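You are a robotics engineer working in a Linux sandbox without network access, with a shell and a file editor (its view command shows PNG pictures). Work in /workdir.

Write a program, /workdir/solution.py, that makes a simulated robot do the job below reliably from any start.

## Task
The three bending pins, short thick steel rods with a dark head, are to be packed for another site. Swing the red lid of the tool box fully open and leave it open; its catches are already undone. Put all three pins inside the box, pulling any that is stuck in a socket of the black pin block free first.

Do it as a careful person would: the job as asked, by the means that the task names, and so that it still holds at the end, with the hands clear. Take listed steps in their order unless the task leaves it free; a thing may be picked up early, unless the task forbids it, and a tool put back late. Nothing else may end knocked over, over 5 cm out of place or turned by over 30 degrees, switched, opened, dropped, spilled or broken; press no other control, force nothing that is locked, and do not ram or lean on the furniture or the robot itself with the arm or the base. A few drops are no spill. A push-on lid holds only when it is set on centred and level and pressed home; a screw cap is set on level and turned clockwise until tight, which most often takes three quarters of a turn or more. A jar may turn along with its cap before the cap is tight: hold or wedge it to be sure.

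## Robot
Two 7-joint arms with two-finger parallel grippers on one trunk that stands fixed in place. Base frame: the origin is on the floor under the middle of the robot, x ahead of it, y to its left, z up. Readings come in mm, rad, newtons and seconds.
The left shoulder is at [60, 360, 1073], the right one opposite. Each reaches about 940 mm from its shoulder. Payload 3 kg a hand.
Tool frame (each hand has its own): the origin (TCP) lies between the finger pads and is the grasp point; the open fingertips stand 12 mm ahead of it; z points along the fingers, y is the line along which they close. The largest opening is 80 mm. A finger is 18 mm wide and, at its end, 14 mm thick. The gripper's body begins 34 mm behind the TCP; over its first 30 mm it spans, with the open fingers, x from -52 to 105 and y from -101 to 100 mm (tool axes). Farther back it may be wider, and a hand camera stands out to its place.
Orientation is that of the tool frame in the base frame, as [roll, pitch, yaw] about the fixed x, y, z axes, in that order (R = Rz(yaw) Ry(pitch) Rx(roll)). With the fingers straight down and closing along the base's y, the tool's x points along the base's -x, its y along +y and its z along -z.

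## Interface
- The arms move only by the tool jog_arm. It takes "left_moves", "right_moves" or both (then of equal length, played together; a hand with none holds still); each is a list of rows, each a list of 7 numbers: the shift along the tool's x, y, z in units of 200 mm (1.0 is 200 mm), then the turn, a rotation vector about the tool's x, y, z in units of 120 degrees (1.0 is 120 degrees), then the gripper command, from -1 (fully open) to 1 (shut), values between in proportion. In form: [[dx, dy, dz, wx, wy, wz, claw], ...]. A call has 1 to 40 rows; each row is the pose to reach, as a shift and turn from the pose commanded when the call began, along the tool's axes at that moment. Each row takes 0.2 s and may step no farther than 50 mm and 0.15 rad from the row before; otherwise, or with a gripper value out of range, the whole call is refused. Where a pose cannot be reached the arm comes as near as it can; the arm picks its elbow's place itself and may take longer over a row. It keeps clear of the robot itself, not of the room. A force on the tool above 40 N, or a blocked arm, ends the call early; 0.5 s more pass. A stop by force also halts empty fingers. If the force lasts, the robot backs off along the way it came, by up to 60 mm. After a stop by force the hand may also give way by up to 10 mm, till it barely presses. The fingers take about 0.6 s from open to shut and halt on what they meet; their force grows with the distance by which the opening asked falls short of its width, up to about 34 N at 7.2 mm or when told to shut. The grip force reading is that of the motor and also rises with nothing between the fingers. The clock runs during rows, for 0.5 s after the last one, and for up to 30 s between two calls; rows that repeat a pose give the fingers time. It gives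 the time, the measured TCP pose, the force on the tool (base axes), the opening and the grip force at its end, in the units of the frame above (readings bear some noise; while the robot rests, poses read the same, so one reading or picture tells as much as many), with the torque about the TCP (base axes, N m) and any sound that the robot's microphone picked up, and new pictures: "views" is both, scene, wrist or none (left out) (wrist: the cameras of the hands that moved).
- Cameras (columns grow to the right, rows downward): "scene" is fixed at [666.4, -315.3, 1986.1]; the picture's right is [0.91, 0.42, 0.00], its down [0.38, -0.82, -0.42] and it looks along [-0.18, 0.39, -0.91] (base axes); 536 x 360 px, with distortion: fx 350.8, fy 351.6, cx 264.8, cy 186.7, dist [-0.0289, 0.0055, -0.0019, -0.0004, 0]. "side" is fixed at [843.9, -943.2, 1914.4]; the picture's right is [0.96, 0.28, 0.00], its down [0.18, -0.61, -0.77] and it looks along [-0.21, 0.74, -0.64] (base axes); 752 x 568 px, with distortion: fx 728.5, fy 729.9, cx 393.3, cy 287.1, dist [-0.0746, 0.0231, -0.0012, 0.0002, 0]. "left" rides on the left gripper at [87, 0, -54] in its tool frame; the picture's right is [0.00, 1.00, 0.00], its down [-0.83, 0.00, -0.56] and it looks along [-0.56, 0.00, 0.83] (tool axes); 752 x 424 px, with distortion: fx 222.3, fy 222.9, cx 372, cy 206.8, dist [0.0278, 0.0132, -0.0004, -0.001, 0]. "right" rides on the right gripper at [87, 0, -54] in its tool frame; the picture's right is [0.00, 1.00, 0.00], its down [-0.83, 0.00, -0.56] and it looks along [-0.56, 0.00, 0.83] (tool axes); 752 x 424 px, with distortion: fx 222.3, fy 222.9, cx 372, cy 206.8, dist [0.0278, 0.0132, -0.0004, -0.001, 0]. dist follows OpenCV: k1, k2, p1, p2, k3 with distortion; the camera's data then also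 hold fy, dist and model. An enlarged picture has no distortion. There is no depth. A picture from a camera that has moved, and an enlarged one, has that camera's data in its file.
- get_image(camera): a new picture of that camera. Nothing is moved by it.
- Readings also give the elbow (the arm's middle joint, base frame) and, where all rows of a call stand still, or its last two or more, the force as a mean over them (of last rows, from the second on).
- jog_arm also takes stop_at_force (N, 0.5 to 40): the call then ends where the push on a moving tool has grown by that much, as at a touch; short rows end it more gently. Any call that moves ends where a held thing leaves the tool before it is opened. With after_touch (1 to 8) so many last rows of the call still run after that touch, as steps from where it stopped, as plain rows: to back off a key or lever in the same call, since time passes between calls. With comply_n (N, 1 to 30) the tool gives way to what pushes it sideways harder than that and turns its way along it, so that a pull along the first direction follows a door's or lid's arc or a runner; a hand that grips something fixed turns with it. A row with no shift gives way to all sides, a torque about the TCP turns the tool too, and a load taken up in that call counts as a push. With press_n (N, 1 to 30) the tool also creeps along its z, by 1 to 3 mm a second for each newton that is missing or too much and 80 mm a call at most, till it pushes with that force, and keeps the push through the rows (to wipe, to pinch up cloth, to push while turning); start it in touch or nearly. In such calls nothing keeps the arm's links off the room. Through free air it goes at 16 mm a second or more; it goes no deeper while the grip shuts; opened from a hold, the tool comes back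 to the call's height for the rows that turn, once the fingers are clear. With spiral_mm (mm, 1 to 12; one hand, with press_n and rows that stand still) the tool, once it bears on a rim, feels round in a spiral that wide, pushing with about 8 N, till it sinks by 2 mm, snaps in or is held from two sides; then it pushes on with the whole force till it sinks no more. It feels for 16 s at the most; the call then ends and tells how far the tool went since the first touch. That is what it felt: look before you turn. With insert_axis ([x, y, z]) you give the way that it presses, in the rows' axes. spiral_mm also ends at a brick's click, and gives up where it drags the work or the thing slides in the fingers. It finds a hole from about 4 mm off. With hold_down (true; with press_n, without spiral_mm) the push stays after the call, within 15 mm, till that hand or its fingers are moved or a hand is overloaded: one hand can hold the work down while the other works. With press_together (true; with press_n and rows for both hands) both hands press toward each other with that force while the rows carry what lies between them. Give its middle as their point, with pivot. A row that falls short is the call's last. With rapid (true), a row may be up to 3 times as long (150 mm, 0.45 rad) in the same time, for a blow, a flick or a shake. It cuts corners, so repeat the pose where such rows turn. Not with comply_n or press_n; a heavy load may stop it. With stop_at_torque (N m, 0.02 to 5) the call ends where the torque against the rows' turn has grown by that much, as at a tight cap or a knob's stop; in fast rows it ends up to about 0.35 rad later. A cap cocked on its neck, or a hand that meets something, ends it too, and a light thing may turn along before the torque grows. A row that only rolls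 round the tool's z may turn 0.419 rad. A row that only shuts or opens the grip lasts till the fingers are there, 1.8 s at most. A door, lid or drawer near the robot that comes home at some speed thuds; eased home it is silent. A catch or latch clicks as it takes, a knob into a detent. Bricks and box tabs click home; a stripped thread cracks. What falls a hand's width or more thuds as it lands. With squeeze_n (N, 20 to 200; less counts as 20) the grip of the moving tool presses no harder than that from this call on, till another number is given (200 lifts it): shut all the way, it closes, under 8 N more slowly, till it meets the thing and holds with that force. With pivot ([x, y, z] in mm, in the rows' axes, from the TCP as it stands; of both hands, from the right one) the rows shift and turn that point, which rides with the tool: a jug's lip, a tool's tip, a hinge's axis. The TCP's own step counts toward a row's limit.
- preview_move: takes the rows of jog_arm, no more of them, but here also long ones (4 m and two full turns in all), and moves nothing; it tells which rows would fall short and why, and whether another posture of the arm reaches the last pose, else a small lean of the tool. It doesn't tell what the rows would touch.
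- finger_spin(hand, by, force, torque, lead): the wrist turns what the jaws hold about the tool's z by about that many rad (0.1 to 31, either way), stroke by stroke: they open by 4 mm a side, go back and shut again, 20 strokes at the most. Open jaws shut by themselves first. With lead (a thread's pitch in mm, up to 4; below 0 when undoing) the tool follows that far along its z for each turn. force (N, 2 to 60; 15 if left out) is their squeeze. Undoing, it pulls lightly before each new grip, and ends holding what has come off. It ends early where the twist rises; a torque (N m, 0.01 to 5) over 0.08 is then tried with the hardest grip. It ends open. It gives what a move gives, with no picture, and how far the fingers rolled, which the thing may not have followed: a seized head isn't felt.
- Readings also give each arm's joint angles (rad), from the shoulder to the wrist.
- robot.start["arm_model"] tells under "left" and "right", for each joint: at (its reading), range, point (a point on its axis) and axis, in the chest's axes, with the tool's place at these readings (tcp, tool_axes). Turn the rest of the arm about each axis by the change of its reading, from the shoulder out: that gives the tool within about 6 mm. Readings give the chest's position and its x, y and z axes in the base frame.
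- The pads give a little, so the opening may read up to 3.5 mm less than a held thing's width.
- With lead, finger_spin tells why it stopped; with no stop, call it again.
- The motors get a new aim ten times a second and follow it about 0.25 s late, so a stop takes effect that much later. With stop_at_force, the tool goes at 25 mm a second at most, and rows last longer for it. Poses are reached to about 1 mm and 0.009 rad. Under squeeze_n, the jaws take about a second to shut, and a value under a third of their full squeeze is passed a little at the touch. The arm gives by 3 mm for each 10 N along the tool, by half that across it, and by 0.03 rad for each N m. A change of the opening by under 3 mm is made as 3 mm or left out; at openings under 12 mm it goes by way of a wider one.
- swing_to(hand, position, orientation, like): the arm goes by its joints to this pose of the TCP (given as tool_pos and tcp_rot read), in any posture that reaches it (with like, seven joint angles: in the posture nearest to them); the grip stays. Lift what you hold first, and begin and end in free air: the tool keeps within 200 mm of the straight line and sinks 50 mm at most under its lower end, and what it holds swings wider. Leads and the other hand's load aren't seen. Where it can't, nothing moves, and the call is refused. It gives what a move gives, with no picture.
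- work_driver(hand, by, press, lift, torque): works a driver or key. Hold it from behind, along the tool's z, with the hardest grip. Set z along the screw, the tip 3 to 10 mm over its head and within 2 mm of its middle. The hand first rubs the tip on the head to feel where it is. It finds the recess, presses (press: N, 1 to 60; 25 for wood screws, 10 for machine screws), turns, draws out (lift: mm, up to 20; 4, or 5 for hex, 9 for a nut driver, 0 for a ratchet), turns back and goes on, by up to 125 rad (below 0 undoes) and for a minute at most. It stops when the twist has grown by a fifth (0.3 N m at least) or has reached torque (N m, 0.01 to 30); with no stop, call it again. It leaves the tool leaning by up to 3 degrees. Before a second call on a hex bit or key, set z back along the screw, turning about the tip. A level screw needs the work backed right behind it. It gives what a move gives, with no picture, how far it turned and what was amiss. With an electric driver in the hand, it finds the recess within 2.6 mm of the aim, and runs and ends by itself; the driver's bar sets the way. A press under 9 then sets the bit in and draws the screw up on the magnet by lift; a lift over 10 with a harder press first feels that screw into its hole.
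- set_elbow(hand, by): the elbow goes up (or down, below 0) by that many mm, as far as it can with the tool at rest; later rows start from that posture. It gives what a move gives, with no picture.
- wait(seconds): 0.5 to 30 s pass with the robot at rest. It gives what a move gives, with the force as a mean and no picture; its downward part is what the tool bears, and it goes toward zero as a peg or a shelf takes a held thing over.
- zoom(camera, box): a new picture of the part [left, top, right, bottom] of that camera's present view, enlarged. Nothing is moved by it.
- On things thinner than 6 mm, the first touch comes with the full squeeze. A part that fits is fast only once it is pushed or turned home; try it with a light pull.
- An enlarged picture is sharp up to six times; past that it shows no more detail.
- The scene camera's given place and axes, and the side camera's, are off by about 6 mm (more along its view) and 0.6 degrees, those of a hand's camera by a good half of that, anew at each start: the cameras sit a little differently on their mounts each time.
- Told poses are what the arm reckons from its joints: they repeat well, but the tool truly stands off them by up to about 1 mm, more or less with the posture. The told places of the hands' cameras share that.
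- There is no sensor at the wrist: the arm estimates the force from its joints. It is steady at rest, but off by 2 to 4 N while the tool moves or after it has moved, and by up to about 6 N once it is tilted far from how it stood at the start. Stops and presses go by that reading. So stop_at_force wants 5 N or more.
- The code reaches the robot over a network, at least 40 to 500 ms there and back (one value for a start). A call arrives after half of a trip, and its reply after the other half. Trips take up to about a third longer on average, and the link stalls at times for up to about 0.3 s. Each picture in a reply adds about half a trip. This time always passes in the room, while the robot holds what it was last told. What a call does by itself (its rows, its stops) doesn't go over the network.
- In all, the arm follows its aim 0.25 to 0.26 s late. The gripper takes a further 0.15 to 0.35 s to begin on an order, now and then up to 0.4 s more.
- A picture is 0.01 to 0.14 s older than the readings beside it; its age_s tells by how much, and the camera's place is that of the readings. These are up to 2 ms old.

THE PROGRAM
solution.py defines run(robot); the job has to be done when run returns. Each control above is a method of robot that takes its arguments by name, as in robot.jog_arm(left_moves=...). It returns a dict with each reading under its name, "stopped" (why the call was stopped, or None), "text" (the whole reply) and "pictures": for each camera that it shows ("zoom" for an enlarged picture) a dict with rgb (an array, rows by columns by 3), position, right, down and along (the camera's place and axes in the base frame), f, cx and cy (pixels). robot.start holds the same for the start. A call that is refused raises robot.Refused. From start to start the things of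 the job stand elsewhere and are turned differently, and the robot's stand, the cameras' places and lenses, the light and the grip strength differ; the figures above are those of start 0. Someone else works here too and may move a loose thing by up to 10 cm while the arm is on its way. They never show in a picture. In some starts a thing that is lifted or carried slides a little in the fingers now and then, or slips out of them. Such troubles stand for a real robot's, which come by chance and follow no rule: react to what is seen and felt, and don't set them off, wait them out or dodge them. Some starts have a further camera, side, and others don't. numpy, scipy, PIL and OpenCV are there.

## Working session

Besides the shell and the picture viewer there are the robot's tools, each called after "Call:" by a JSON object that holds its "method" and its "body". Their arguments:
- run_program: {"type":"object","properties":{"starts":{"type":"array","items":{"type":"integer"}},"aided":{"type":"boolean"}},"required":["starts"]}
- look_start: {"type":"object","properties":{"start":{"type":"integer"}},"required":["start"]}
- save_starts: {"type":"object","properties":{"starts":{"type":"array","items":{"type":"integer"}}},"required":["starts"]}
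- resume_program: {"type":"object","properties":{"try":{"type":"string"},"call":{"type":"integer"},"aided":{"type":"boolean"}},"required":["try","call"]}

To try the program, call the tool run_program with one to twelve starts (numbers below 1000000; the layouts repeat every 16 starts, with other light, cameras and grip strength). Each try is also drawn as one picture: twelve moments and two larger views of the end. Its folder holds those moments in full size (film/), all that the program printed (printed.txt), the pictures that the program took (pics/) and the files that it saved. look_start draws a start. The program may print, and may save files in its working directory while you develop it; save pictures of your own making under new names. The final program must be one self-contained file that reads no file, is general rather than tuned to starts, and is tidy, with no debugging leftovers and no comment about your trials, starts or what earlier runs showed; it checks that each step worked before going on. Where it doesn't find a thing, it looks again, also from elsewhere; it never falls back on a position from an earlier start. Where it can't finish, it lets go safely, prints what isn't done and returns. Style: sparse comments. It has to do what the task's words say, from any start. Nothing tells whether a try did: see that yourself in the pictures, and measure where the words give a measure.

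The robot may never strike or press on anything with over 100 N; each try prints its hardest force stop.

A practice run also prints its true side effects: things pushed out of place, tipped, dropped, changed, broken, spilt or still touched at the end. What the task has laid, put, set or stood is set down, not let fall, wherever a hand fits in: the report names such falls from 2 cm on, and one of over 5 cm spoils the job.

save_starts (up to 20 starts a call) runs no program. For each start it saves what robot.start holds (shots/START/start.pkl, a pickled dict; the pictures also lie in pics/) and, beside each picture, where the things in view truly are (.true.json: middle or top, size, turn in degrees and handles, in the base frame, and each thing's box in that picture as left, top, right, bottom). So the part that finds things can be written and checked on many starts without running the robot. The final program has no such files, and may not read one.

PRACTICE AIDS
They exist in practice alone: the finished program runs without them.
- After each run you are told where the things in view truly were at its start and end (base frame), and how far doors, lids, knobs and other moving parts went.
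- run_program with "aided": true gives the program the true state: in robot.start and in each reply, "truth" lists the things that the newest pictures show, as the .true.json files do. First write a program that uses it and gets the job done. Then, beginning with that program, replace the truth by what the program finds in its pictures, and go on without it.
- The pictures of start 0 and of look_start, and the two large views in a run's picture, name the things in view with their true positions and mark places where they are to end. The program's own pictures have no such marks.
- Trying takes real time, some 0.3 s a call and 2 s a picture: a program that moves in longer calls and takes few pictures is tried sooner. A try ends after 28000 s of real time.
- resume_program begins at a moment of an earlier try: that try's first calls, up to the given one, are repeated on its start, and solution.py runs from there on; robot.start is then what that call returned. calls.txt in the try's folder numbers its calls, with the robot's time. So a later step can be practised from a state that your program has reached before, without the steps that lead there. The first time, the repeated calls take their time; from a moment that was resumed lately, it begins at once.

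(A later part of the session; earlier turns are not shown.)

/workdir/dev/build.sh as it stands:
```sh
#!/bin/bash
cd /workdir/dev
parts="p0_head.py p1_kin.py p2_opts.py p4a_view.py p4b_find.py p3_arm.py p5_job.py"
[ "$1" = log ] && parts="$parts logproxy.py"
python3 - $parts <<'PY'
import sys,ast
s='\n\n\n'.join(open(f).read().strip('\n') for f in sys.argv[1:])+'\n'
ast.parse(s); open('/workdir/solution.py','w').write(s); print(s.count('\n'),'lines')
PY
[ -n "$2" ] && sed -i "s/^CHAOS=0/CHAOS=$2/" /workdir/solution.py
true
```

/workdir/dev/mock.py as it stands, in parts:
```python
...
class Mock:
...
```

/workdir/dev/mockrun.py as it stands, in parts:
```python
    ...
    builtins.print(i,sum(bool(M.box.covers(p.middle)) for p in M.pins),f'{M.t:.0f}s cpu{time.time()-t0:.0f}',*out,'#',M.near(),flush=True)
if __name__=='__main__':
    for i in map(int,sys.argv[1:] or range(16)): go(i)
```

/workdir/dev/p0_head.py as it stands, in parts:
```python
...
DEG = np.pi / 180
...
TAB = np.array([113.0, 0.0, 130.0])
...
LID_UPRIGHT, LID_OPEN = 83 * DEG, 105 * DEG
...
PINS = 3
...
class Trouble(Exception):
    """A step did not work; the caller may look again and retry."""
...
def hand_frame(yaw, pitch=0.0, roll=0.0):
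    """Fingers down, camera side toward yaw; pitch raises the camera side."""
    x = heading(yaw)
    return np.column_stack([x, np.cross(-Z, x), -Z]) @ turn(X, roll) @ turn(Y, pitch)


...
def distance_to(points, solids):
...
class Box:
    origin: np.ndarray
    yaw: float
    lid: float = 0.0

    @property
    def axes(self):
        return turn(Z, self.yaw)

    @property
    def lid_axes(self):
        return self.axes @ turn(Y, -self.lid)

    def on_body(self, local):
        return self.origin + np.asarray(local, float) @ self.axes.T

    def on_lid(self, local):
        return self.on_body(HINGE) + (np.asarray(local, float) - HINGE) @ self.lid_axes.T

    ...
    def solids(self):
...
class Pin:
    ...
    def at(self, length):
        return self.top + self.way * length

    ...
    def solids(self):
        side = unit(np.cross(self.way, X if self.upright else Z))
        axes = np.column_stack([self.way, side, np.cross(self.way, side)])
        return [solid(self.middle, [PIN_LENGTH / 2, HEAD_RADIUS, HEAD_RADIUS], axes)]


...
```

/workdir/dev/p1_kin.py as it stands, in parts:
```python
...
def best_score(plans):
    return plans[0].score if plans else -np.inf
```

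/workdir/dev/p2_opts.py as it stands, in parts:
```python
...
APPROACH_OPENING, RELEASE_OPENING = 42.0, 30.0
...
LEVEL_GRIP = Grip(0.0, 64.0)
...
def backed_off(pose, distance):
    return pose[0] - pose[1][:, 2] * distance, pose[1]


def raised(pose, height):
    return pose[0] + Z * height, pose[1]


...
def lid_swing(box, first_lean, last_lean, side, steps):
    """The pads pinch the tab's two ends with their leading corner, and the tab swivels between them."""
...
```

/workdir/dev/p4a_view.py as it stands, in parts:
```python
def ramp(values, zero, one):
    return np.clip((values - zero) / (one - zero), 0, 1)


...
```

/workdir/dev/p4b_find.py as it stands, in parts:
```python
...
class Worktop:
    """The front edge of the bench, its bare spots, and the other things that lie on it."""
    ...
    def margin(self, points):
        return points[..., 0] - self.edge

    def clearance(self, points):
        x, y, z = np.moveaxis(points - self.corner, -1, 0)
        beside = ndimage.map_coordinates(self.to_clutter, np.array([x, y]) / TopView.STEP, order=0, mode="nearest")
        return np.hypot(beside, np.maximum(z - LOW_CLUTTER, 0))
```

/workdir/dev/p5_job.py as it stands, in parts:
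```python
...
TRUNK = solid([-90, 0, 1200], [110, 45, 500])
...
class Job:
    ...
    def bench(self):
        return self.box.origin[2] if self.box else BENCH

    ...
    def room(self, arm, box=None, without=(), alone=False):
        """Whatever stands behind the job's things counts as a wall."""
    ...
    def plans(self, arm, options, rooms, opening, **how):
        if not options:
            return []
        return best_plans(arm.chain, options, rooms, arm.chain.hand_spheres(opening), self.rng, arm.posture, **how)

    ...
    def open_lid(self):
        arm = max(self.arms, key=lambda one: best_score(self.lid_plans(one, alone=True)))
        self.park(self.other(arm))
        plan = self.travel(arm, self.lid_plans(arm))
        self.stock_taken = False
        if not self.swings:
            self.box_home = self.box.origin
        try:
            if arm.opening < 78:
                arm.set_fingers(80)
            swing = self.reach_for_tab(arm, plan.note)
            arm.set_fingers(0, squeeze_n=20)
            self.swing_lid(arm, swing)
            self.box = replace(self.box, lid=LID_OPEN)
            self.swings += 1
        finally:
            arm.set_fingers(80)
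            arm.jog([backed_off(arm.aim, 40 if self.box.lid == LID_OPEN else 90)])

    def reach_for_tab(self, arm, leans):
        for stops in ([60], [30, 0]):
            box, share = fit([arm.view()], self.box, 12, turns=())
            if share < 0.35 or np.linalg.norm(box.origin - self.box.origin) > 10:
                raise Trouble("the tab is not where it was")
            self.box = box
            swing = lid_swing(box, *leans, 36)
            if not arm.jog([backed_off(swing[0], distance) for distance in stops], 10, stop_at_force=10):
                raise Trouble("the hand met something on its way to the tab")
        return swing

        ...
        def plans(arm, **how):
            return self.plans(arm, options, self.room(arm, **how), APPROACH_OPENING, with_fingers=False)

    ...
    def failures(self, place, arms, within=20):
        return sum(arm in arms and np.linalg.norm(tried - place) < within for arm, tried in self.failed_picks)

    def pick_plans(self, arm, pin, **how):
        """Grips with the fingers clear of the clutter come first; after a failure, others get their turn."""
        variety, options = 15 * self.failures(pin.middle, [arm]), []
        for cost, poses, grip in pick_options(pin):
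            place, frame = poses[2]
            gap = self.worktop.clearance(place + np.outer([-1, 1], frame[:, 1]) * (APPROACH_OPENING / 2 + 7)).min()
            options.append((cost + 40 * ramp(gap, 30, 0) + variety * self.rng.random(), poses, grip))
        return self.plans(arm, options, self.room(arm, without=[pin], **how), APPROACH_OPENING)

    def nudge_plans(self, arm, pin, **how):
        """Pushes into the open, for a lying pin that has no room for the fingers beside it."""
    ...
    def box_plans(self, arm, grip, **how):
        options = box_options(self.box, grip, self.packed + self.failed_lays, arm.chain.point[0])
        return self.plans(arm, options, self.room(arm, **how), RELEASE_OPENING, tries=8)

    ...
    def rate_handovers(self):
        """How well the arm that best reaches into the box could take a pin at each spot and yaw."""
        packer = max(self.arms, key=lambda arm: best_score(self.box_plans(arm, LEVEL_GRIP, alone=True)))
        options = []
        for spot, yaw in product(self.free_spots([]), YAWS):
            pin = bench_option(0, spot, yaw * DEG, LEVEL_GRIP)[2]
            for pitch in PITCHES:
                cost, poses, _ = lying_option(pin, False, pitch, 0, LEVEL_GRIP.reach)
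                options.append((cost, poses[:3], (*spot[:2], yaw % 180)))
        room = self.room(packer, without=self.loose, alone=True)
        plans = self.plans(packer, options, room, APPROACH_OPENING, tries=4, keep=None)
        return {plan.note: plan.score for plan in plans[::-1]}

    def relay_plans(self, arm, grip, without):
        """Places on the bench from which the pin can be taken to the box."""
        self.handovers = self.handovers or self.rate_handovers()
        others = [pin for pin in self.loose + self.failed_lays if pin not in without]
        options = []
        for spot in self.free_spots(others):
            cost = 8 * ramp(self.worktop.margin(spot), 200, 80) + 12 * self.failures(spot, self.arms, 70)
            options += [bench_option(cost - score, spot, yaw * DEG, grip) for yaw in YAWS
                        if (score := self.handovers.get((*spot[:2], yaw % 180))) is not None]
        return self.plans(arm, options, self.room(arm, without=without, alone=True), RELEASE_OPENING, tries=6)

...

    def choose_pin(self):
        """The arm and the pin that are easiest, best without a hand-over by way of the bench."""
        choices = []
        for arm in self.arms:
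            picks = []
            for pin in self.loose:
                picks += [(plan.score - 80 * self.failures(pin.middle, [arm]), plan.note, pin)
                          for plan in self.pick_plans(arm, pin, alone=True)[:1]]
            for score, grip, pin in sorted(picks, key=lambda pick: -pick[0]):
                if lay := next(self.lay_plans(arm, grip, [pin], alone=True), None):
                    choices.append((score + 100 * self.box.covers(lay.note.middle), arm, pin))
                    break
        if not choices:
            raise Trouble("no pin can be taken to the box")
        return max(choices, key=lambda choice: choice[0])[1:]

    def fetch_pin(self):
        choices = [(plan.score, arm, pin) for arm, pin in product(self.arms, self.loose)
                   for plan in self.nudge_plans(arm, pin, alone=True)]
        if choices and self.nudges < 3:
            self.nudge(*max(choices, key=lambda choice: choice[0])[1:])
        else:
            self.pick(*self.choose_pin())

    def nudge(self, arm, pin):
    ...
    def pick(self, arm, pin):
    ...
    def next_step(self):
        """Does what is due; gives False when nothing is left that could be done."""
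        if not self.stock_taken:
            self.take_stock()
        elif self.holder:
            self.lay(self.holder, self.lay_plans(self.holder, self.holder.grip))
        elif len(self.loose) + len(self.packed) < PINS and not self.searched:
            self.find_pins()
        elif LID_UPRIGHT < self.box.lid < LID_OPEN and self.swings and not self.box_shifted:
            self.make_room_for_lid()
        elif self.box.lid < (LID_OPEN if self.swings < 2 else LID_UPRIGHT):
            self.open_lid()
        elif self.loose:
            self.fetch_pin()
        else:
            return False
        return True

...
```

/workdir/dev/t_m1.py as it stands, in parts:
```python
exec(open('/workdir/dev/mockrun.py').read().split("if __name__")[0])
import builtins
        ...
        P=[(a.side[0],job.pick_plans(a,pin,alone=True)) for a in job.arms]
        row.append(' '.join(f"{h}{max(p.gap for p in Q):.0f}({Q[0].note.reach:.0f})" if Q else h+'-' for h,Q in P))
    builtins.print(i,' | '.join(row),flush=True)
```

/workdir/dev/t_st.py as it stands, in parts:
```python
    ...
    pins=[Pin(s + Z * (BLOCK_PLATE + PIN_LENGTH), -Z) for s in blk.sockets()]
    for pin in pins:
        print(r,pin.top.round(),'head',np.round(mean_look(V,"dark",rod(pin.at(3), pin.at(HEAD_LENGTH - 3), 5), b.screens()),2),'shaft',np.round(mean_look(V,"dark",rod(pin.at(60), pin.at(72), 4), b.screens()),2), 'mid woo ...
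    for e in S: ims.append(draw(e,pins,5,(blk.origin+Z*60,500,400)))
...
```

```bash
cd /workdir/dev; cat > t_m2.py <<'E'
exec(open('/workdir/dev/mockrun.py').read().split("if __name__")[0])
import builtins
for i in map(int,sys.argv[1:]):
    M=Mock(i); job=Job(M); job.block=M.block; job.worktop=Worktop(); b=replace(M.box,lid=LID_OPEN); job.box=b
    pin=max([p for p in M.pins if p.upright],key=lambda p:p.top[1]); job.loose=[pin]
    for length in (28,9):
      for lean in (-35,-20,0,10,20,35,45,60,75):
        row=[]
        for a in job.arms:
            O=[]
            for yaw in np.arange(0,360,7.5)*DEG:
                grip=pin.at(length),hand_frame(yaw,-lean*DEG)
                O.append((0,[backed_off(grip,80),backed_off(grip,40),grip,raised(grip,30),raised(grip,55)],yaw))
            Q=job.plans(a,O,job.room(a,without=[pin],alone=True),42,keep=None)
            if Q: p=max(Q,key=lambda p:p.gap); row.append(f'{a.side[0]} g{p.gap:.0f} yaw{p.note/DEG:.0f} n{len(set(p.note for p in Q))}')
        if row: builtins.print(i,length,lean,row,flush=True)
E
python3 t_m2.py 0 > /tmp/a.txt & python3 t_m2.py 1 > /tmp/b.txt; wait; cat /tmp/a.txt /tmp/b.txt
```

```text
0 9 -35 ['r g5 yaw30 n11', 'l g5 yaw30 n5']
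0 9 -20 ['r g5 yaw30 n11', 'l g3 yaw315 n3']
0 9 10 ['r g4 yaw210 n6']
0 9 20 ['r g5 yaw210 n11', 'l g4 yaw128 n5']
0 9 35 ['r g5 yaw210 n12', 'l g5 yaw210 n7']
0 9 45 ['r g6 yaw210 n11', 'l g6 yaw210 n6']
0 9 60 ['r g3 yaw232 n4']
0 9 75 ['r g4 yaw232 n2']
1 28 35 ['r g5 yaw278 n1']
1 28 45 ['r g6 yaw270 n2']
1 9 35 ['r g4 yaw278 n1']
1 9 45 ['r g4 yaw278 n2']
```

```bash
cd /workdir/dev; cat > t_m3.py <<'E'
exec(open('/workdir/dev/mockrun.py').read().split("if __name__")[0])
import builtins
def feats(M,b):
    pts=b.on_body(np.array([[x,y,20] for x in np.linspace(-103,103,11) for y in np.linspace(-198,198,21)]))
    cat=b.on_body(np.array([[150,y,20] for y in(-130,-100,100,130)]))
    o=replace(b,lid=LID_OPEN); lid=o.on_lid(np.array([[x,y,176] for x in np.linspace(-104,104,11) for y in np.linspace(-199,199,21)]))
    P=[s for p in M.pins for s in p.solids()]
    return dict(block=distance_to(pts,M.block.solids()).min(),pins=distance_to(pts,P).min(),catch=distance_to(cat,M.block.solids()).min(),clut=distance_to(pts,list(M.clutter.values())).min(),edge=pts[:,0].min()-(M.block.origin[0]-348),lidpin=distance_to(lid,P).min(),lidclut=distance_to(lid,list(M.clutter.values())).min())
if __name__=='__main__':
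  for i in range(16):
    M=Mock(i); b=M.box
    builtins.print(i,(b.origin-M.block.origin)[:2].round(),round(b.yaw/DEG),{k:int(v) for k,v in feats(M,b).items()})
E
python3 t_m3.py
```

```text
0 [-155.  193.] -90 {'block': 20, 'pins': 27, 'catch': 7, 'clut': 51, 'edge': -5, 'lidpin': 286, 'lidclut': 89}
1 [-222.  241.] -181 {'block': 97, 'pins': 109, 'catch': 351, 'clut': 114, 'edge': 19, 'lidpin': 52, 'lidclut': 144}
2 [-182.  322.] -200 {'block': 130, 'pins': 145, 'catch': 385, 'clut': 11, 'edge': 1, 'lidpin': 86, 'lidclut': 72}
3 [-189.  317.] 81 {'block': 110, 'pins': 121, 'catch': 371, 'clut': 88, 'edge': -53, 'lidpin': 64, 'lidclut': 113}
4 [-180.  307.] -24 {'block': 134, 'pins': 149, 'catch': 89, 'clut': 25, 'edge': -6, 'lidpin': 354, 'lidclut': 42}
5 [-190.  417.] -75 {'block': 271, 'pins': 285, 'catch': 226, 'clut': 33, 'edge': -59, 'lidpin': 544, 'lidclut': 14}
6 [-189.  356.] 67 {'block': 112, 'pins': 126, 'catch': 369, 'clut': 26, 'edge': -63, 'lidpin': 88, 'lidclut': 162}
7 [-156.  401.] -96 {'block': 204, 'pins': 216, 'catch': 165, 'clut': 30, 'edge': -15, 'lidpin': 475, 'lidclut': -12}
8 [-155.  339.] -259 {'block': 182, 'pins': 195, 'catch': 435, 'clut': 35, 'edge': -21, 'lidpin': 135, 'lidclut': 22}
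9 [-138.  290.] -178 {'block': 25, 'pins': 36, 'catch': 271, 'clut': 69, 'edge': 100, 'lidpin': 36, 'lidclut': 59}
10 [-170.  363.] -246 {'block': 220, 'pins': 235, 'catch': 480, 'clut': 83, 'edge': -44, 'lidpin': 173, 'lidclut': 22}
11 [-236.  287.] -178 {'block': 103, 'pins': 117, 'catch': 364, 'clut': 68, 'edge': 2, 'lidpin': 64, 'lidclut': 146}
12 [-116.  435.] -190 {'block': 151, 'pins': 164, 'catch': 368, 'clut': 1, 'edge': 96, 'lidpin': 149, 'lidclut': 8}
13 [-177.  272.] -267 {'block': 103, 'pins': 114, 'catch': 356, 'clut': 67, 'edge': -31, 'lidpin': 57, 'lidclut': 70}
14 [-176.  443.] -267 {'block': 273, 'pins': 285, 'catch': 526, 'clut': 10, 'edge': -30, 'lidpin': 221, 'lidclut': 63}
15 [-225.  275.] -185 {'block': 114, 'pins': 127, 'catch': 370, 'clut': 74, 'edge': 3, 'lidpin': 69, 'lidclut': 141}
```

```bash
cd /workdir/dev; cat > t_m4.py <<'E'
exec(open('/workdir/dev/t_m3.py').read().split("\nif __name__=='__main__':\n  for")[0])
def sample(seed):
    r=np.random.default_rng(seed); i=seed%16; M=Mock(i)
    while True:
        b=Box(M.block.origin+[r.uniform(-240,-110),r.uniform(180,450),0],r.uniform(-np.pi,np.pi)); f=feats(M,b)
        if f['block']>15 and f['catch']>5 and f['clut']>5 and f['edge']>-65: return i,b,f
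if __name__=='__main__':
  for seed in map(int,sys.argv[1:]):
    i,b,f=sample(seed)
    builtins.print(f's{seed}',b.origin[:2].round(),round(b.yaw/DEG),{k:int(f[k]) for k in('block','lidpin','lidclut')},end=' ')
    go(i,b)
E
timeout 570 python3 t_m4.py $(seq 0 2 39) > /tmp/a.txt 2>&1 & timeout 570 python3 t_m4.py $(seq 1 2 39) > /tmp/b.txt 2>&1; wait; cat /tmp/a.txt /tmp/b.txt | sed 's/\(Trouble: no pin can be taken to the box \)\+/NOPIN /; s/#.*//; s/box([-0-9]*)/B/g; s/g14//g' | cut -c1-210
```

```text
s0 [597. 214.] -170 {'block': 60, 'lidpin': 63, 'lidclut': 96} 0 3 190s cpu19 lidl[30 15  1] |r(65,87) Bg10 |r(65,87) Bg10 |r(0,64) Bg12 
s2 [543. 202.] -126 {'block': 66, 'lidpin': 291, 'lidclut': 19} 2 3 187s cpu21 lidl[30  0  1] |l(65,87) Bg10 |l(65,87) Bg10 |r(0,64) Bg12 
s4 [581. 238.] 171 {'block': 40, 'lidpin': 35, 'lidclut': 33} 4 3 187s cpu18 lidl[22 15  1] |l(0,64) Bg12 |r(65,87) Bg10 |r(65,87) Bg10 
s6 [578.  93.] -47 {'block': 142, 'lidpin': 413, 'lidclut': 100} 6 3 186s cpu21 lidr[30 30  1] |r(65,87) Bg10 |r(65,87) Bg10 |r(0,64) Bg12 
s8 [611. 285.] -39 {'block': 200, 'lidpin': 475, 'lidclut': 23} 8 0 24s cpu4 Trouble: the right arm has no clear way Trouble: the right arm has no clear way Trouble: the right arm has no clear way Trouble: the 
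s10 [598. 277.] -27 {'block': 165, 'lidpin': 433, 'lidclut': 0} 10 0 24s cpu4 Trouble: the right arm has no clear way Trouble: the right arm has no clear way Trouble: the right arm has no clear way Trouble: the
s12 [595.  81.] 143 {'block': 83, 'lidpin': 41, 'lidclut': -2} 12 2 135s cpu20 lidr[30 45  1] |r(0,64) Bg12 |r(45,87) Bg8 NOPIN Not done: only 2 of the 3 pins are in the box 
s14 [616. 147.] 73 {'block': 48, 'lidpin': 7, 'lidclut': 117} 14 2 186s cpu25 lidl[30 15  1] |l(-12,55) Bg12 |r(65,87) relay(610,-210) |l(15,64) Bg11 NOPIN Not done: only 2 of the 3 pins are in the box 
s16 [632. 216.] -146 {'block': 66, 'lidpin': 167, 'lidclut': 11} 0 3 190s cpu23 lidl[30 15  1] |r(65,87) Bg10 |r(65,87) Bg10 |l(-12,55) Bg12 
s18 [510. 244.] -79 {'block': 222, 'lidpin': 495, 'lidclut': 49} 2 3 178s cpu17 lidl[30  0  1] |l(65,87) Bg10 |l(65,87) Bg10 |r(0,64) Bg12 
s20 [526. 210.] -154 {'block': 62, 'lidpin': 124, 'lidclut': 29} 4 3 182s cpu20 lidl[30  0  1] |l(65,87) Bg10 |r(0,64) Bg12 |r(65,87) Bg10 
s22 [556.  54.] -148 {'block': 29, 'lidpin': 90, 'lidclut': 39} 6 3 176s cpu21 lidl[30 15  1] |r(65,87) Bg10 |r(65,87) Bg10 |r(0,64) Bg12 
s24 [551. 159.] 27 {'block': 73, 'lidpin': 160, 'lidclut': 174} 8 3 428s cpu43 lidl[30  0  1] |r(0,64) relay(490,-240) |r(0,64) relay(490,-240) |l(0,76) Bg7 |r(65,87) relay(490,-240) |r(0,64) relay(490,-240) |l
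s26 [572. 113.] -156 {'block': 22, 'lidpin': 73, 'lidclut': 43} 10 3 184s cpu21 lidl[30 15  1] |r(65,87) Bg10 |r(65,87) Bg10 |r(0,64) Bg12 
s28 [619. 289.] 96 {'block': 250, 'lidpin': 200, 'lidclut': 9} 12 3 194s cpu29 lidl[40  0 -1] |l(-12,55) Bg12 |l(45,87)g13 Bg8 |l(55,87) Bg11 
s30 [539. 166.] -147 {'block': 89, 'lidpin': 153, 'lidclut': 54} 14 3 187s cpu22 lidl[30  0  1] |l(65,87) Bg10 |r(65,87) Bg10 |r(0,64) Bg12 
s32 [684. 281.] 119 {'block': 192, 'lidpin': 147, 'lidclut': 4} 0 3 226s cpu35 lidl[30 60  1] |l(-12,55) Bg12 |l(45,87)g2 Bg8 |r(65,87) relay(630,-130) |l(0,64) Bg12 
s34 [543. 181.] 104 {'block': 158, 'lidpin': 112, 'lidclut': 16} 2 3 204s cpu24 lidl[40  0 -1] |r(65,87) Bg10 |r(55,87) Bg11 |r(0,64) Bg12 
s36 [528. 336.] -91 {'block': 234, 'lidpin': 505, 'lidclut': -12} 4 3 224s cpu38 lidl[30  0  1] shiftl lidl[30  0  1] |l(65,87) Bg10 |l(65,87) Bg10 |l(0,64) Bg12 
s38 [571.  67.] 79 {'block': 37, 'lidpin': -2, 'lidclut': 142} 6 2 171s cpu29 lidl[40 15 -1] |r(0,64) Bg7 |r(65,87) relay(670,-350) |r(0,64) Bg8 NOPIN Not done: only 2 of the 3 pins are in the box 
s1 [581. 134.] -28 {'block': 67, 'lidpin': 300, 'lidclut': 90} 1 0 22s cpu4 Trouble: the right arm has no clear way Trouble: the right arm has no clear way Trouble: the right arm has no clear way Trouble: the r
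s3 [584.  75.] -24 {'block': 78, 'lidpin': 273, 'lidclut': 126} 3 0 26s cpu4 Trouble: the right arm has no clear way Trouble: the right arm has no clear way Trouble: the right arm has no clear way Trouble: the 
s5 [545.  15.] -42 {'block': 110, 'lidpin': 359, 'lidclut': 130} 5 3 173s cpu15 lidr[30  0  1] |r(65,87) Bg10 |r(0,64) Bg12 |r(65,87) Bg10 
s7 [589. 242.] 99 {'block': 262, 'lidpin': 212, 'lidclut': 32} 7 3 272s cpu42 lidl[30 45  1] |l(30,76) Bg13 |r(65,87) relay(580,-230) |l(-12,55) Bg12 Trouble: the left arm has no clear way |r(65,87) relay(580,-
s9 [571.  77.] 37 {'block': 17, 'lidpin': 123, 'lidclut': 221} 9 3 250s cpu26 lidl[22  0  1] |l(-12,55)g9 Bg10 |l(70,106)g8 Bg9 |r(65,87) relay(470,-260) |l(0,55) Bg12 
s11 [517.  35.] 161 {'block': 137, 'lidpin': 93, 'lidclut': 118} 11 2 124s cpu19 lidr[30 15  1] |r(0,64) Bg12 |r(45,87) Bg8 NOPIN Not done: only 2 of the 3 pins are in the box 
s13 [670. 281.] 112 {'block': 248, 'lidpin': 200, 'lidclut': 16} 13 3 185s cpu28 lidl[40 15 -1] |l(30,76) Bg13 |l(45,87)g7 Bg8 |l(45,87) Bg8 
s15 [598. 220.] -56 {'block': 237, 'lidpin': 513, 'lidclut': 44} 15 3 181s cpu19 lidl[22  0  1] |r(65,87) Bg10 |r(65,87) Bg10 |l(30,76) Bg13 
s17 [506. 108.] -41 {'block': 131, 'lidpin': 378, 'lidclut': 98} 1 3 179s cpu19 lidr[30 15  1] |r(65,87) Bg10 |r(65,87) Bg10 |r(0,64) Bg12 
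s19 [563. 300.] -81 {'block': 273, 'lidpin': 545, 'lidclut': -2} 3 3 234s cpu26 lidl[30  0  1] shiftl lidl[30  0  1] |r(65,87) Bg12 |r(65,87) Bg12 |l(-12,55) Bg12 
s21 [610. 164.] 76 {'block': 120, 'lidpin': 75, 'lidclut': 79} 5 3 276s cpu33 lidl[30 30  1] |l(30,76) Bg13 |r(65,87) relay(550,-200) |l(-12,64) Bg12 |r(65,87) relay(550,-200) |l(-12,64) Bg12 
s23 [569. 112.] -54 {'block': 164, 'lidpin': 439, 'lidclut': 99} 7 3 183s cpu21 lidr[30 45  1] |r(65,87) Bg10 |r(65,87) Bg10 |r(0,64) Bg12 
s25 [528. 161.] 104 {'block': 192, 'lidpin': 145, 'lidclut': 29} 9 3 204s cpu18 lidl[40  0 -1] |r(65,87) Bg10 |r(65,87) Bg10 |r(0,64) Bg12 
s27 [599.  85.] -136 {'block': 28, 'lidpin': 188, 'lidclut': -10} 11 3 182s cpu21 lidl[30 15  1] |l(65,87) Bg10 |r(65,87) Bg10 |r(0,64) Bg12 
s29 [565. 187.] 7 {'block': 101, 'lidpin': 265, 'lidclut': 76} 13 0 24s cpu4 Trouble: the right arm has no clear way Trouble: the right arm has no clear way Trouble: the right arm has no clear way Trouble: the 
s31 [515.  48.] 172 {'block': 124, 'lidpin': 79, 'lidclut': 146} 15 2 128s cpu24 lidl[30 15  1] |r(0,64) Bg12 |r(55,87) Bg11 NOPIN Not done: only 2 of the 3 pins are in the box 
s33 [516. 203.] 147 {'block': 171, 'lidpin': 126, 'lidclut': 53} 1 3 194s cpu25 lidr[40 60  1]g9 |r(0,64) Bg12 |r(65,87) Bg10 |r(65,87) Bg12 
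s35 [552. 174.] 157 {'block': 145, 'lidpin': 102, 'lidclut': 79} 3 3 189s cpu22 lidr[30 60  1] |r(0,64) Bg12 |r(65,87) Bg10 |r(55,87)g12 Bg11 
s37 [599.  86.] -18 {'block': 75, 'lidpin': 279, 'lidclut': 88} 5 0 24s cpu5 Trouble: the right arm has no clear way Trouble: the right arm has no clear way Trouble: the right arm has no clear way Trouble: the 
s39 [573. 146.] -131 {'block': 81, 'lidpin': 258, 'lidclut': 20} 7 3 191s cpu27 lidl[30  0  1] |l(65,87) Bg10 |r(65,87) Bg10 |r(0,64) Bg12 
```

```bash
cd /workdir/dev; python3 - <<'E'
def sub(f,a,b):
    s=open(f).read(); assert s.count(a)==1,(f,a,s.count(a)); open(f,'w').write(s.replace(a,b))
sub('p0_head.py','''    def on_body(self, local):''','''    @property
    def opened(self):
        return replace(self, lid=LID_OPEN)

    def on_body(self, local):''')
sub('p5_job.py','self.box = replace(self.box, lid=LID_OPEN)','self.box = self.box.opened')
sub('p5_job.py','''    def pick_plans(self, arm, pin, **how):''','''    def pick_plans(self, arm, pin, without=(), **how):''')
sub('p5_job.py','''self.room(arm, without=[pin], **how), APPROACH_OPENING)

    def nudge_plans''','''self.room(arm, without=[pin, *without], **how), APPROACH_OPENING)

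    def pins_behind_lid(self):
        """Pins that could hardly be taken once the lid is open, and are better moved now."""
        def room(pin, **how):
            plans = (plan for arm in self.arms for plan in self.pick_plans(arm, pin, alone=True, **how))
            return max((plan.gap for plan in plans), default=0)

        return [pin for pin in self.loose if self.relays < PINS and self.failures(pin.middle, self.arms) < 2
                and (later := room(pin, box=self.box.opened, without=self.loose)) < 9 and room(pin) > later + 4]

    def nudge_plans''')
sub('p5_job.py','''        packer = max(self.arms, key=lambda arm: best_score(self.box_plans(arm, LEVEL_GRIP, alone=True)))
''','''        how = dict(box=self.box.opened, without=self.loose, alone=True)
        packer = max(self.arms, key=lambda arm: best_score(self.box_plans(arm, LEVEL_GRIP, **how)))
''')
sub('p5_job.py','''        room = self.room(packer, without=self.loose, alone=True)
        plans = self.plans(packer, options, room, APPROACH_OPENING, tries=4, keep=None)
''','''        plans = self.plans(packer, options, self.room(packer, **how), APPROACH_OPENING, tries=4, keep=None)
''')
sub('p5_job.py','''    def choose_pin(self):
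        """The arm and the pin that are easiest, best without a hand-over by way of the bench."""''','''    def choose_pin(self, pins):
        """The arm and the pin that are easiest, best without a hand-over by way of the bench; or None."""''')
sub('p5_job.py','''            for pin in self.loose:
                picks +=''','''            for pin in pins:
                picks +=''')
sub('p5_job.py','''        if not choices:
            raise Trouble("no pin can be taken to the box")
        return max(choices, key=lambda choice: choice[0])[1:]
''','''        return best_choice(choices)
''')
sub('p5_job.py','''        choices = [(plan.score, arm, pin) for arm, pin in product(self.arms, self.loose)
                   for plan in self.nudge_plans(arm, pin, alone=True)]
        if choices and self.nudges < 3:
            self.nudge(*max(choices, key=lambda choice: choice[0])[1:])
        else:
            self.pick(*self.choose_pin())
''','''        nudges = [(plan.score, arm, pin) for arm, pin in product(self.arms, self.loose)
                  for plan in self.nudge_plans(arm, pin, alone=True)]
        if nudges and self.nudges < 3:
            self.nudge(*best_choice(nudges))
        elif choice := self.choose_pin(self.loose):
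            self.pick(*choice)
        else:
            raise Trouble("no pin can be taken to the box")
''')
sub('p5_job.py','''            self.open_lid()
        elif''','''            if choice := self.choose_pin(self.pins_behind_lid()):
                self.pick(*choice)
            else:
                self.open_lid()
        elif''')
s=open('p1_kin.py').read().rstrip('\n')+'''


def best_choice(choices):
    """What follows the score in the highest-scoring tuple, or None."""
    return max(choices, key=lambda choice: choice[0])[1:] if choices else None
'''
open('p1_kin.py','w').write(s)
E
cat > fmt.sh <<'E'
sed 's/\(Trouble: no pin can be taken to the box \)\+/NOPIN /; s/\(Trouble: the right arm has no clear way \)\+/NOWAY /; s/box([-0-9]*)/B/g; s/g14//g; s/{.*}//' | cut -c1-${1:-200}
E
python3 t_m4.py 12 14 38 32 > /tmp/a.txt 2>&1 & (python3 t_m4.py 11 31 > /tmp/b.txt 2>&1; python3 mockrun.py 1 9 >> /tmp/b.txt 2>&1); wait; cat /tmp/a.txt /tmp/b.txt | bash fmt.sh
```

```text
s12 [595.  81.] 143  12 3 210s cpu40 |r(65,87) relay(670,-300) lidr[30 45  1] |r(-12,64) Bg12 |r(0,64) Bg12 |r(45,87) Bg8 # dish12@fetch_pin stand13@lay edge106(0.00) top458
s14 [616. 147.] 73  14 3 266s cpu43 |r(65,87) relay(490,-150) lidl[30 15  1] |l(15,64) Bg11 |l(-12,64) Bg12 |r(65,87) relay(580,-210) |l(-12,55) Bg12 #  edge79(0.00) top408
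s38 [571.  67.] 79  6 2 182s cpu37 lidl[40 15 -1] |r(0,64) Bg9 |r(55,87) relay(490,-290) |l(15,76)g9 Bg11 NOPIN Not done: only 2 of the 3 pins are in the box # dish7@fetch_pin stand16@fetch_pin~ edge4
s32 [684. 281.] 119  0 3 226s cpu41 lidl[30 60  1] |l(-12,55) Bg12 |l(45,87)g7 Bg8 |r(65,87) relay(630,-130) |l(0,64) Bg12 #  edge104(0.00) top453
s11 [517.  35.] 161  11 3 212s cpu36 |r(65,87) relay(670,-350) lidr[30 15  1] |r(0,64) Bg12 |r(0,64) Bg12 |r(45,87) Bg8 # dish19@fetch_pin stand8@fetch_pin~ edge101(0.00) top336
s31 [515.  48.] 172  15 3 210s cpu37 |r(65,87) relay(670,-320) lidl[30 15  1] |r(0,64) Bg12 |r(0,64) Bg12 |r(55,87) Bg11 # dish11@lay stand29@fetch_pin~ edge104(0.00) top312
1 3 207s cpu38 |r(65,87) relay(620,-270) lidr[30 30  1] |r(0,64) Bg12 |r(65,87) Bg10 |r(0,64) Bg12 # dish12@fetch_pin stand21@fetch_pin edge130(0.00) top280
9 3 177s cpu30 lidl[30 15  1] |r(65,87) Bg10 |r(65,87) Bg10 |r(0,64) Bg12 # dish12@fetch_pin edge167(0.00) top221
```

```bash
cd /workdir/dev; python3 - <<'E'
def sub(f,a,b):
    s=open(f).read(); assert s.count(a)==1,(f,a,s.count(a)); open(f,'w').write(s.replace(a,b))
sub('p5_job.py','''            cost = 8 * ramp(self.worktop.margin(spot), 200, 80) + 12 * self.failures(spot, self.arms, 70)
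''','''            cost = (8 * ramp(self.worktop.margin(spot), 200, 80) + 12 * self.failures(spot, self.arms, 70)
                    + 8 * ramp(self.worktop.clearance(spot[None])[0], 130, 75))
''')
E
cat > t_m5.py <<'E'
exec(open('/workdir/dev/t_m4.py').read().split("\nif __name__=='__main__':\n  for seed")[0])
for seed in map(int,sys.argv[1:]):
    i,b,f=sample(seed); M=Mock(i,b); job=Job(M); job.block=M.block; job.worktop=Worktop(); job.box=b; job.loose=M.pins
    builtins.print(seed,b.on_lid(TAB).round(),round(b.yaw/DEG))
    for side,lean in ((1,10),(1,16),(1,22),(1,30),(-1,32)):
      row=[]
      for a in job.arms:
        sw=lid_swing(b,lean*DEG,0,side,9); room=job.room(a,alone=True)
        free=replace(room,solids=[TRUNK],worktop=None)
        for poses,rm in (([sw[0]],free),([backed_off(sw[0],90),sw[0]],free),([sw[0]],room),([backed_off(sw[0],90),sw[0]],room)):
            Q=job.plans(a,[(0,poses,None)],rm,80,with_fingers=False,tries=60)
            row.append(f'{max(p.gap for p in Q):.0f}' if Q else '-')
        row.append('|')
      builtins.print('   ',side,lean,*row)
E
python3 t_m5.py 1 3 8 10 29 37
```

```text
1 [ 681.   82. 1030.] -28
    1 10 - - - - | 14 14 8 8 |
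    1 16 - - - - | 14 - 13 - |
    1 22 - - - - | 14 - 14 - |
    1 30 - - - - | - - - - |
    -1 32 - - - - | - - - - |
3 [ 687.   29. 1030.] -24
    1 10 14 - 8 - | 14 - 8 - |
    1 16 14 - 13 - | 14 - 13 - |
    1 22 - - - - | - - - - |
    1 30 - - - - | - - - - |
    -1 32 - - - - | - - - - |
8 [ 698.  213. 1030.] -39
    1 10 - - - - | 14 14 8 8 |
    1 16 - - - - | 14 14 13 13 |
    1 22 - - - - | 14 - 14 - |
    1 30 - - - - | 14 - 14 - |
    -1 32 - - - - | 14 - 10 - |
10 [ 698.  226. 1030.] -27
    1 10 - - - - | 14 14 8 8 |
    1 16 - - - - | 14 14 13 13 |
    1 22 - - - - | 14 - 14 - |
    1 30 - - - - | 14 - 14 - |
    -1 32 - - - - | 14 - 10 - |
29 [ 677.  200. 1030.] 7
    1 10 - - - - | 14 14 8 8 |
    1 16 - - - - | 14 14 13 13 |
    1 22 - - - - | 14 - 14 - |
    1 30 - - - - | 14 - 14 - |
    -1 32 - - - - | 14 - 10 - |
37 [ 707.   51. 1030.] -18
    1 10 - - - - | 14 - 8 - |
    1 16 - - - - | - - - - |
    1 22 - - - - | - - - - |
    1 30 - - - - | - - - - |
    -1 32 - - - - | - - - - |
```

```bash
cd /workdir/dev; python3 - <<'E'
def sub(f,a,b):
    s=open(f).read(); assert s.count(a)==1,(f,a,s.count(a)); open(f,'w').write(s.replace(a,b))
sub('p2_opts.py','''    options = []
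    for side, leans in ((1, (22, 30, 40)), (-1, (32, 40, 48))):
        for first in leans:
            for last in (60, 45, 30, 15, 0, -15):
                note = first * DEG, last * DEG, side
                swing = lid_swing(box, *note, 9)
                poses = [backed_off(swing[0], 90)] + swing + [backed_off(swing[-1], 40)]
                options.append((abs(first - 30) * 0.1 + abs(last - 5) * 0.1 + (side < 0) * 3, poses, note))
    return options
''','''    """The steep ways to the tab are for a box that faces away, at the end of the arm's reach."""
    options = []
    for side, leans in ((1, (9, 15, 22, 30, 40)), (-1, (32, 40, 48))):
        for first, last in product(leans, (60, 45, 30, 15, 0, -15)):
            note, steep = (first * DEG, last * DEG, side), first < 20
            swing = lid_swing(box, *note, 9)
            poses = [backed_off(swing[0], 50 if steep else 90)] + swing + [backed_off(swing[-1], 40)]
            options.append((abs(first - 30) * 0.1 + abs(last - 5) * 0.1 + (side < 0) * 3 + steep * 8, poses, note))
    return options
''')
sub('p5_job.py','for stops in ([60], [30, 0]):','for stops in ([50], [25, 0]):')
E
python3 t_m4.py 1 3 8  > /tmp/a.txt 2>&1 & (python3 t_m4.py 10 29 37 > /tmp/b.txt 2>&1); wait; cat /tmp/a.txt /tmp/b.txt | bash fmt.sh
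```

```text
s1 [581. 134.] -28  1 3 192s cpu26 lidl[15  0  1]g12 |r(65,87) Bg10 |r(0,64) Bg12 |r(65,87) Bg10 # dish19@fetch_pin edge167(0.00) top261
s3 [584.  75.] -24  3 3 200s cpu14 lidl[9 0 1]g7 |r(65,87) Bg12 |r(0,64) Bg11 |r(65,87) Bg7 # dish19@fetch_pin edge120(0.00) top255
s8 [611. 285.] -39  8 3 284s cpu45 lidl[15  0  1]g12 |r(65,87) Bg7 |r(65,87) relay(610,-90) |r(0,64) relay(610,-90) |r(0,64) Bg12 |r(0,64) relay(610,-150) |r(0,64) relay(610,-150) |r(0,64) Bg3 # dish1
s10 [598. 277.] -27  10 3 292s cpu57 lidl[15  0  1]g12 |r(65,87) Bg10 |r(65,87) relay(610,-60) |r(0,64) relay(610,-60) |r(0,64) Bg12 |r(0,64) relay(640,-210) |r(0,64) relay(640,-210) |r(0,64) Bg8 # di
s29 [565. 187.] 7  13 0 768s cpu124 lidl[15  0  1]g12 |r(65,87) relay(690,-150) |r(0,64) relay(690,-150) |r(0,64) relay(690,-150) |r(0,64) relay(690,-150) |r(0,64) relay(690,-150) |r(0,64) relay(690,-
s37 [599.  86.] -18  5 3 367s cpu43 lidl[9 0 1]g7 |r(65,87) relay(670,-320) |r(0,64) relay(670,-320) |r(0,64) Bg3 |r(0,64) relay(610,-230) |r(0,64) relay(610,-230) |r(0,64) Bg2 |r(65,87) relay(640,-26
```

```bash
cd /workdir/dev; python3 - <<'E'
def sub(f,a,b):
    s=open(f).read(); assert s.count(a)==1,(f,a,s.count(a)); open(f,'w').write(s.replace(a,b))
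sub('p2_opts.py','50 if steep else 90','60 if steep else 90')
sub('p5_job.py','for stops in ([50], [25, 0]):','for stops in ([60], [30, 0]):')
sub('p5_job.py','elif choice := self.choose_pin(self.loose):','elif self.relays < 3 * PINS and (choice := self.choose_pin(self.loose)):')
E
./build.sh log; sed -i 's/+ steep \* 8, poses/- 60 * (first == (9 if box.origin[1] > 150 else 15)), poses/' ../solution.py; grep -n "60 \* (first" ../solution.py | cut -c1-60
```

```text
1688 lines
467:            options.append((abs(first - 30) * 0.1 + abs(
```

Call:
{"method": "run_program", "body": {"starts": [1153,1156,1169], "aided": true}}

```text
start 1153: the program ran to its end; ended at 443 s after 192 calls; force stops 0; side effects: none; picture: runs/027_start1153/film.png
truly, at the start (base frame, mm): tool box lid middle [472.0, 111.0, 1067.0], turned to -0.0 degrees (shut 0.0, open 105.0); bending pin middle [698.0, -180.0, 965.0], turned 0.0 degrees; tool box middle [473.0, 111.0, 963.0], turned -91.0 degrees; bending pin middle [698.0, -80.0, 965.0], turned 0.0 degrees; bending pin middle [520.0, -267.0, 910.0], turned 0.0 degrees
truly, at the end (base frame, mm): tool box lid middle [651.0, 106.0, 1118.0], turned to 105.0 degrees (shut 0.0, open 105.0); bending pin middle [478.0, 31.0, 915.0], turned 89.0 degrees; tool box middle [473.0, 110.0, 963.0], turned -91.0 degrees; bending pin middle [445.0, 83.0, 914.0], turned -89.0 degrees; bending pin middle [456.0, 131.0, 914.0], turned 88.0 degrees; vice jaw middle [358.0, 510.0, 970.0], slid to -0.0 (shut 0.0, open 80.0); vice screw bar middle [283.0, 510.0, 946.0], turned to -0.0 degrees (shut 0.0, open 200.0)
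truly, parts that move: tool box lid turns from 0 (shut) to 105 (open) degrees: -0 at the start, -0 to 105 on the way, 105 at the end; right tool box catch turns from 0 (shut) to 90 (open) degrees: 90 at the start, 90 to 90 on the way, 90 at the end; left tool box catch turns from 0 (shut) to 90 (open) degrees: 90 at the start, 90 to 90 on the way, 90 at the end; vice jaw slides from 0 (shut) to 80 (open) mm: -0 at the start, -0 to -0 on the way, -0 at the end; vice screw bar turns from 0 (shut) to 200 (open) degrees: -0 at the start, -0 to -0 on the way, -0 at the end; parts scale tare button slides from 0 (shut) to 2 (open) mm: -0 at the start, -0 to -0 on the way, -0 at the end; bench grinder wheels turns from 0 (shut) to 180 (open) degrees: 0 at the start, 0 to 0 on the way, 0 at the end; anti-spatter spray bottle trigger turns from 0 (shut) to 20 (open) degrees: -0 at the start, -0 to -0 on the way, -0 at the end
Trouble: the pin met something on its way down
Trouble: the pin slipped out of the fingers
Trouble: the pin slipped out of the fingers
Done: the lid is open and the pins are in the box

start 1156: the program ran to its end; ended at 259 s after 114 calls; force stops 0; side effects: none; picture: runs/027_start1156/film.png
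truly, at the start (base frame, mm): tool box lid middle [522.0, 226.0, 1067.0], turned to -0.0 degrees (shut 0.0, open 105.0); bending pin middle [698.0, -130.0, 965.0], turned 0.0 degrees; tool box middle [521.0, 226.0, 963.0], turned 66.0 degrees; bending pin middle [698.0, -30.0, 965.0], turned 0.0 degrees; bending pin middle [520.0, -217.0, 910.0], turned 0.0 degrees
truly, at the end (base frame, mm): tool box lid middle [359.0, 300.0, 1118.0], turned to 105.0 degrees (shut 0.0, open 105.0); bending pin middle [495.0, 167.0, 915.0], turned -113.0 degrees; tool box middle [521.0, 227.0, 963.0], turned 66.0 degrees; bending pin middle [515.0, 211.0, 915.0], turned 63.0 degrees; bending pin middle [555.0, 246.0, 915.0], turned -115.0 degrees; vice jaw middle [358.0, 560.0, 970.0], slid to -0.0 (shut 0.0, open 80.0); vice screw bar middle [283.0, 560.0, 946.0], turned to -0.0 degrees (shut 0.0, open 200.0)
truly, parts that move: tool box lid turns from 0 (shut) to 105 (open) degrees: -0 at the start, -0 to 105 on the way, 105 at the end; left tool box catch turns from 0 (shut) to 90 (open) degrees: 90 at the start, 90 to 90 on the way, 90 at the end; right tool box catch turns from 0 (shut) to 90 (open) degrees: 90 at the start, 90 to 90 on the way, 90 at the end; vice jaw slides from 0 (shut) to 80 (open) mm: -0 at the start, -0 to -0 on the way, -0 at the end; vice screw bar turns from 0 (shut) to 200 (open) degrees: -0 at the start, -0 to -0 on the way, -0 at the end; anti-spatter spray bottle trigger turns from 0 (shut) to 20 (open) degrees: -0 at the start, -0 to -0 on the way, -0 at the end
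Trouble: the hand met something on its way to the tab
Done: the lid is open and the pins are in the box

start 1169: the program ran to its end; ended at 657 s after 313 calls; force stops 0; side effects: none; picture: runs/027_start1169/film.png
truly, at the start (base frame, mm): tool box lid middle [472.0, 111.0, 1067.0], turned to -0.0 degrees (shut 0.0, open 105.0); bending pin middle [698.0, -180.0, 965.0], turned 0.0 degrees; tool box middle [473.0, 111.0, 963.0], turned -91.0 degrees; bending pin middle [698.0, -80.0, 965.0], turned 0.0 degrees; bending pin middle [520.0, -267.0, 910.0], turned 0.0 degrees
truly, at the end (base frame, mm): tool box lid middle [652.0, 109.0, 1118.0], turned to 105.0 degrees (shut 0.0, open 105.0); bending pin middle [477.0, 133.0, 915.0], turned 88.0 degrees; tool box middle [475.0, 115.0, 963.0], turned -92.0 degrees; bending pin middle [456.0, 88.0, 914.0], turned -91.0 degrees; bending pin middle [454.0, 40.0, 914.0], turned 88.0 degrees; vice jaw middle [358.0, 510.0, 970.0], slid to -0.0 (shut 0.0, open 80.0); vice screw bar middle [283.0, 510.0, 946.0], turned to -0.0 degrees (shut 0.0, open 200.0)
truly, parts that move: tool box lid turns from 0 (shut) to 105 (open) degrees: -0 at the start, -0 to 105 on the way, 105 at the end; right tool box catch turns from 0 (shut) to 90 (open) degrees: 90 at the start, 90 to 90 on the way, 90 at the end; left tool box catch turns from 0 (shut) to 90 (open) degrees: 90 at the start, 90 to 90 on the way, 90 at the end; vice jaw slides from 0 (shut) to 80 (open) mm: -0 at the start, -0 to -0 on the way, -0 at the end; vice screw bar turns from 0 (shut) to 200 (open) degrees: -0 at the start, -0 to -0 on the way, -0 at the end; left workbench drawer slides from 0 (shut) to 415 (open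) mm: 0 at the start, 0 to 0 on the way, 0 at the end; parts scale tare button slides from 0 (shut) to 2 (open) mm: -0 at the start, -0 to -0 on the way, -0 at the end; bench grinder wheels turns from 0 (shut) to 180 (open) degrees: 0 at the start, 0 to 0 on the way, 0 at the end
Trouble: the pin met something on its way down
Trouble: the hand met something on its way to the tab
Trouble: the hand met something on its way to the tab
Trouble: the hand met something on its way to the tab
Trouble: the hand met something on its way to the tab
Trouble: the hand met something on its way to the tab
Trouble: the hand met something on its way to the tab
Trouble: the hand met something on its way to the tab
Trouble: the hand met something on its way to the tab
Trouble: the hand met something on its way to the tab
Trouble: the hand met something on its way to the tab
Trouble: the hand met something on its way to the tab
Trouble: the hand met something on its way to the tab
Done: the lid is open and the pins are in the box
```

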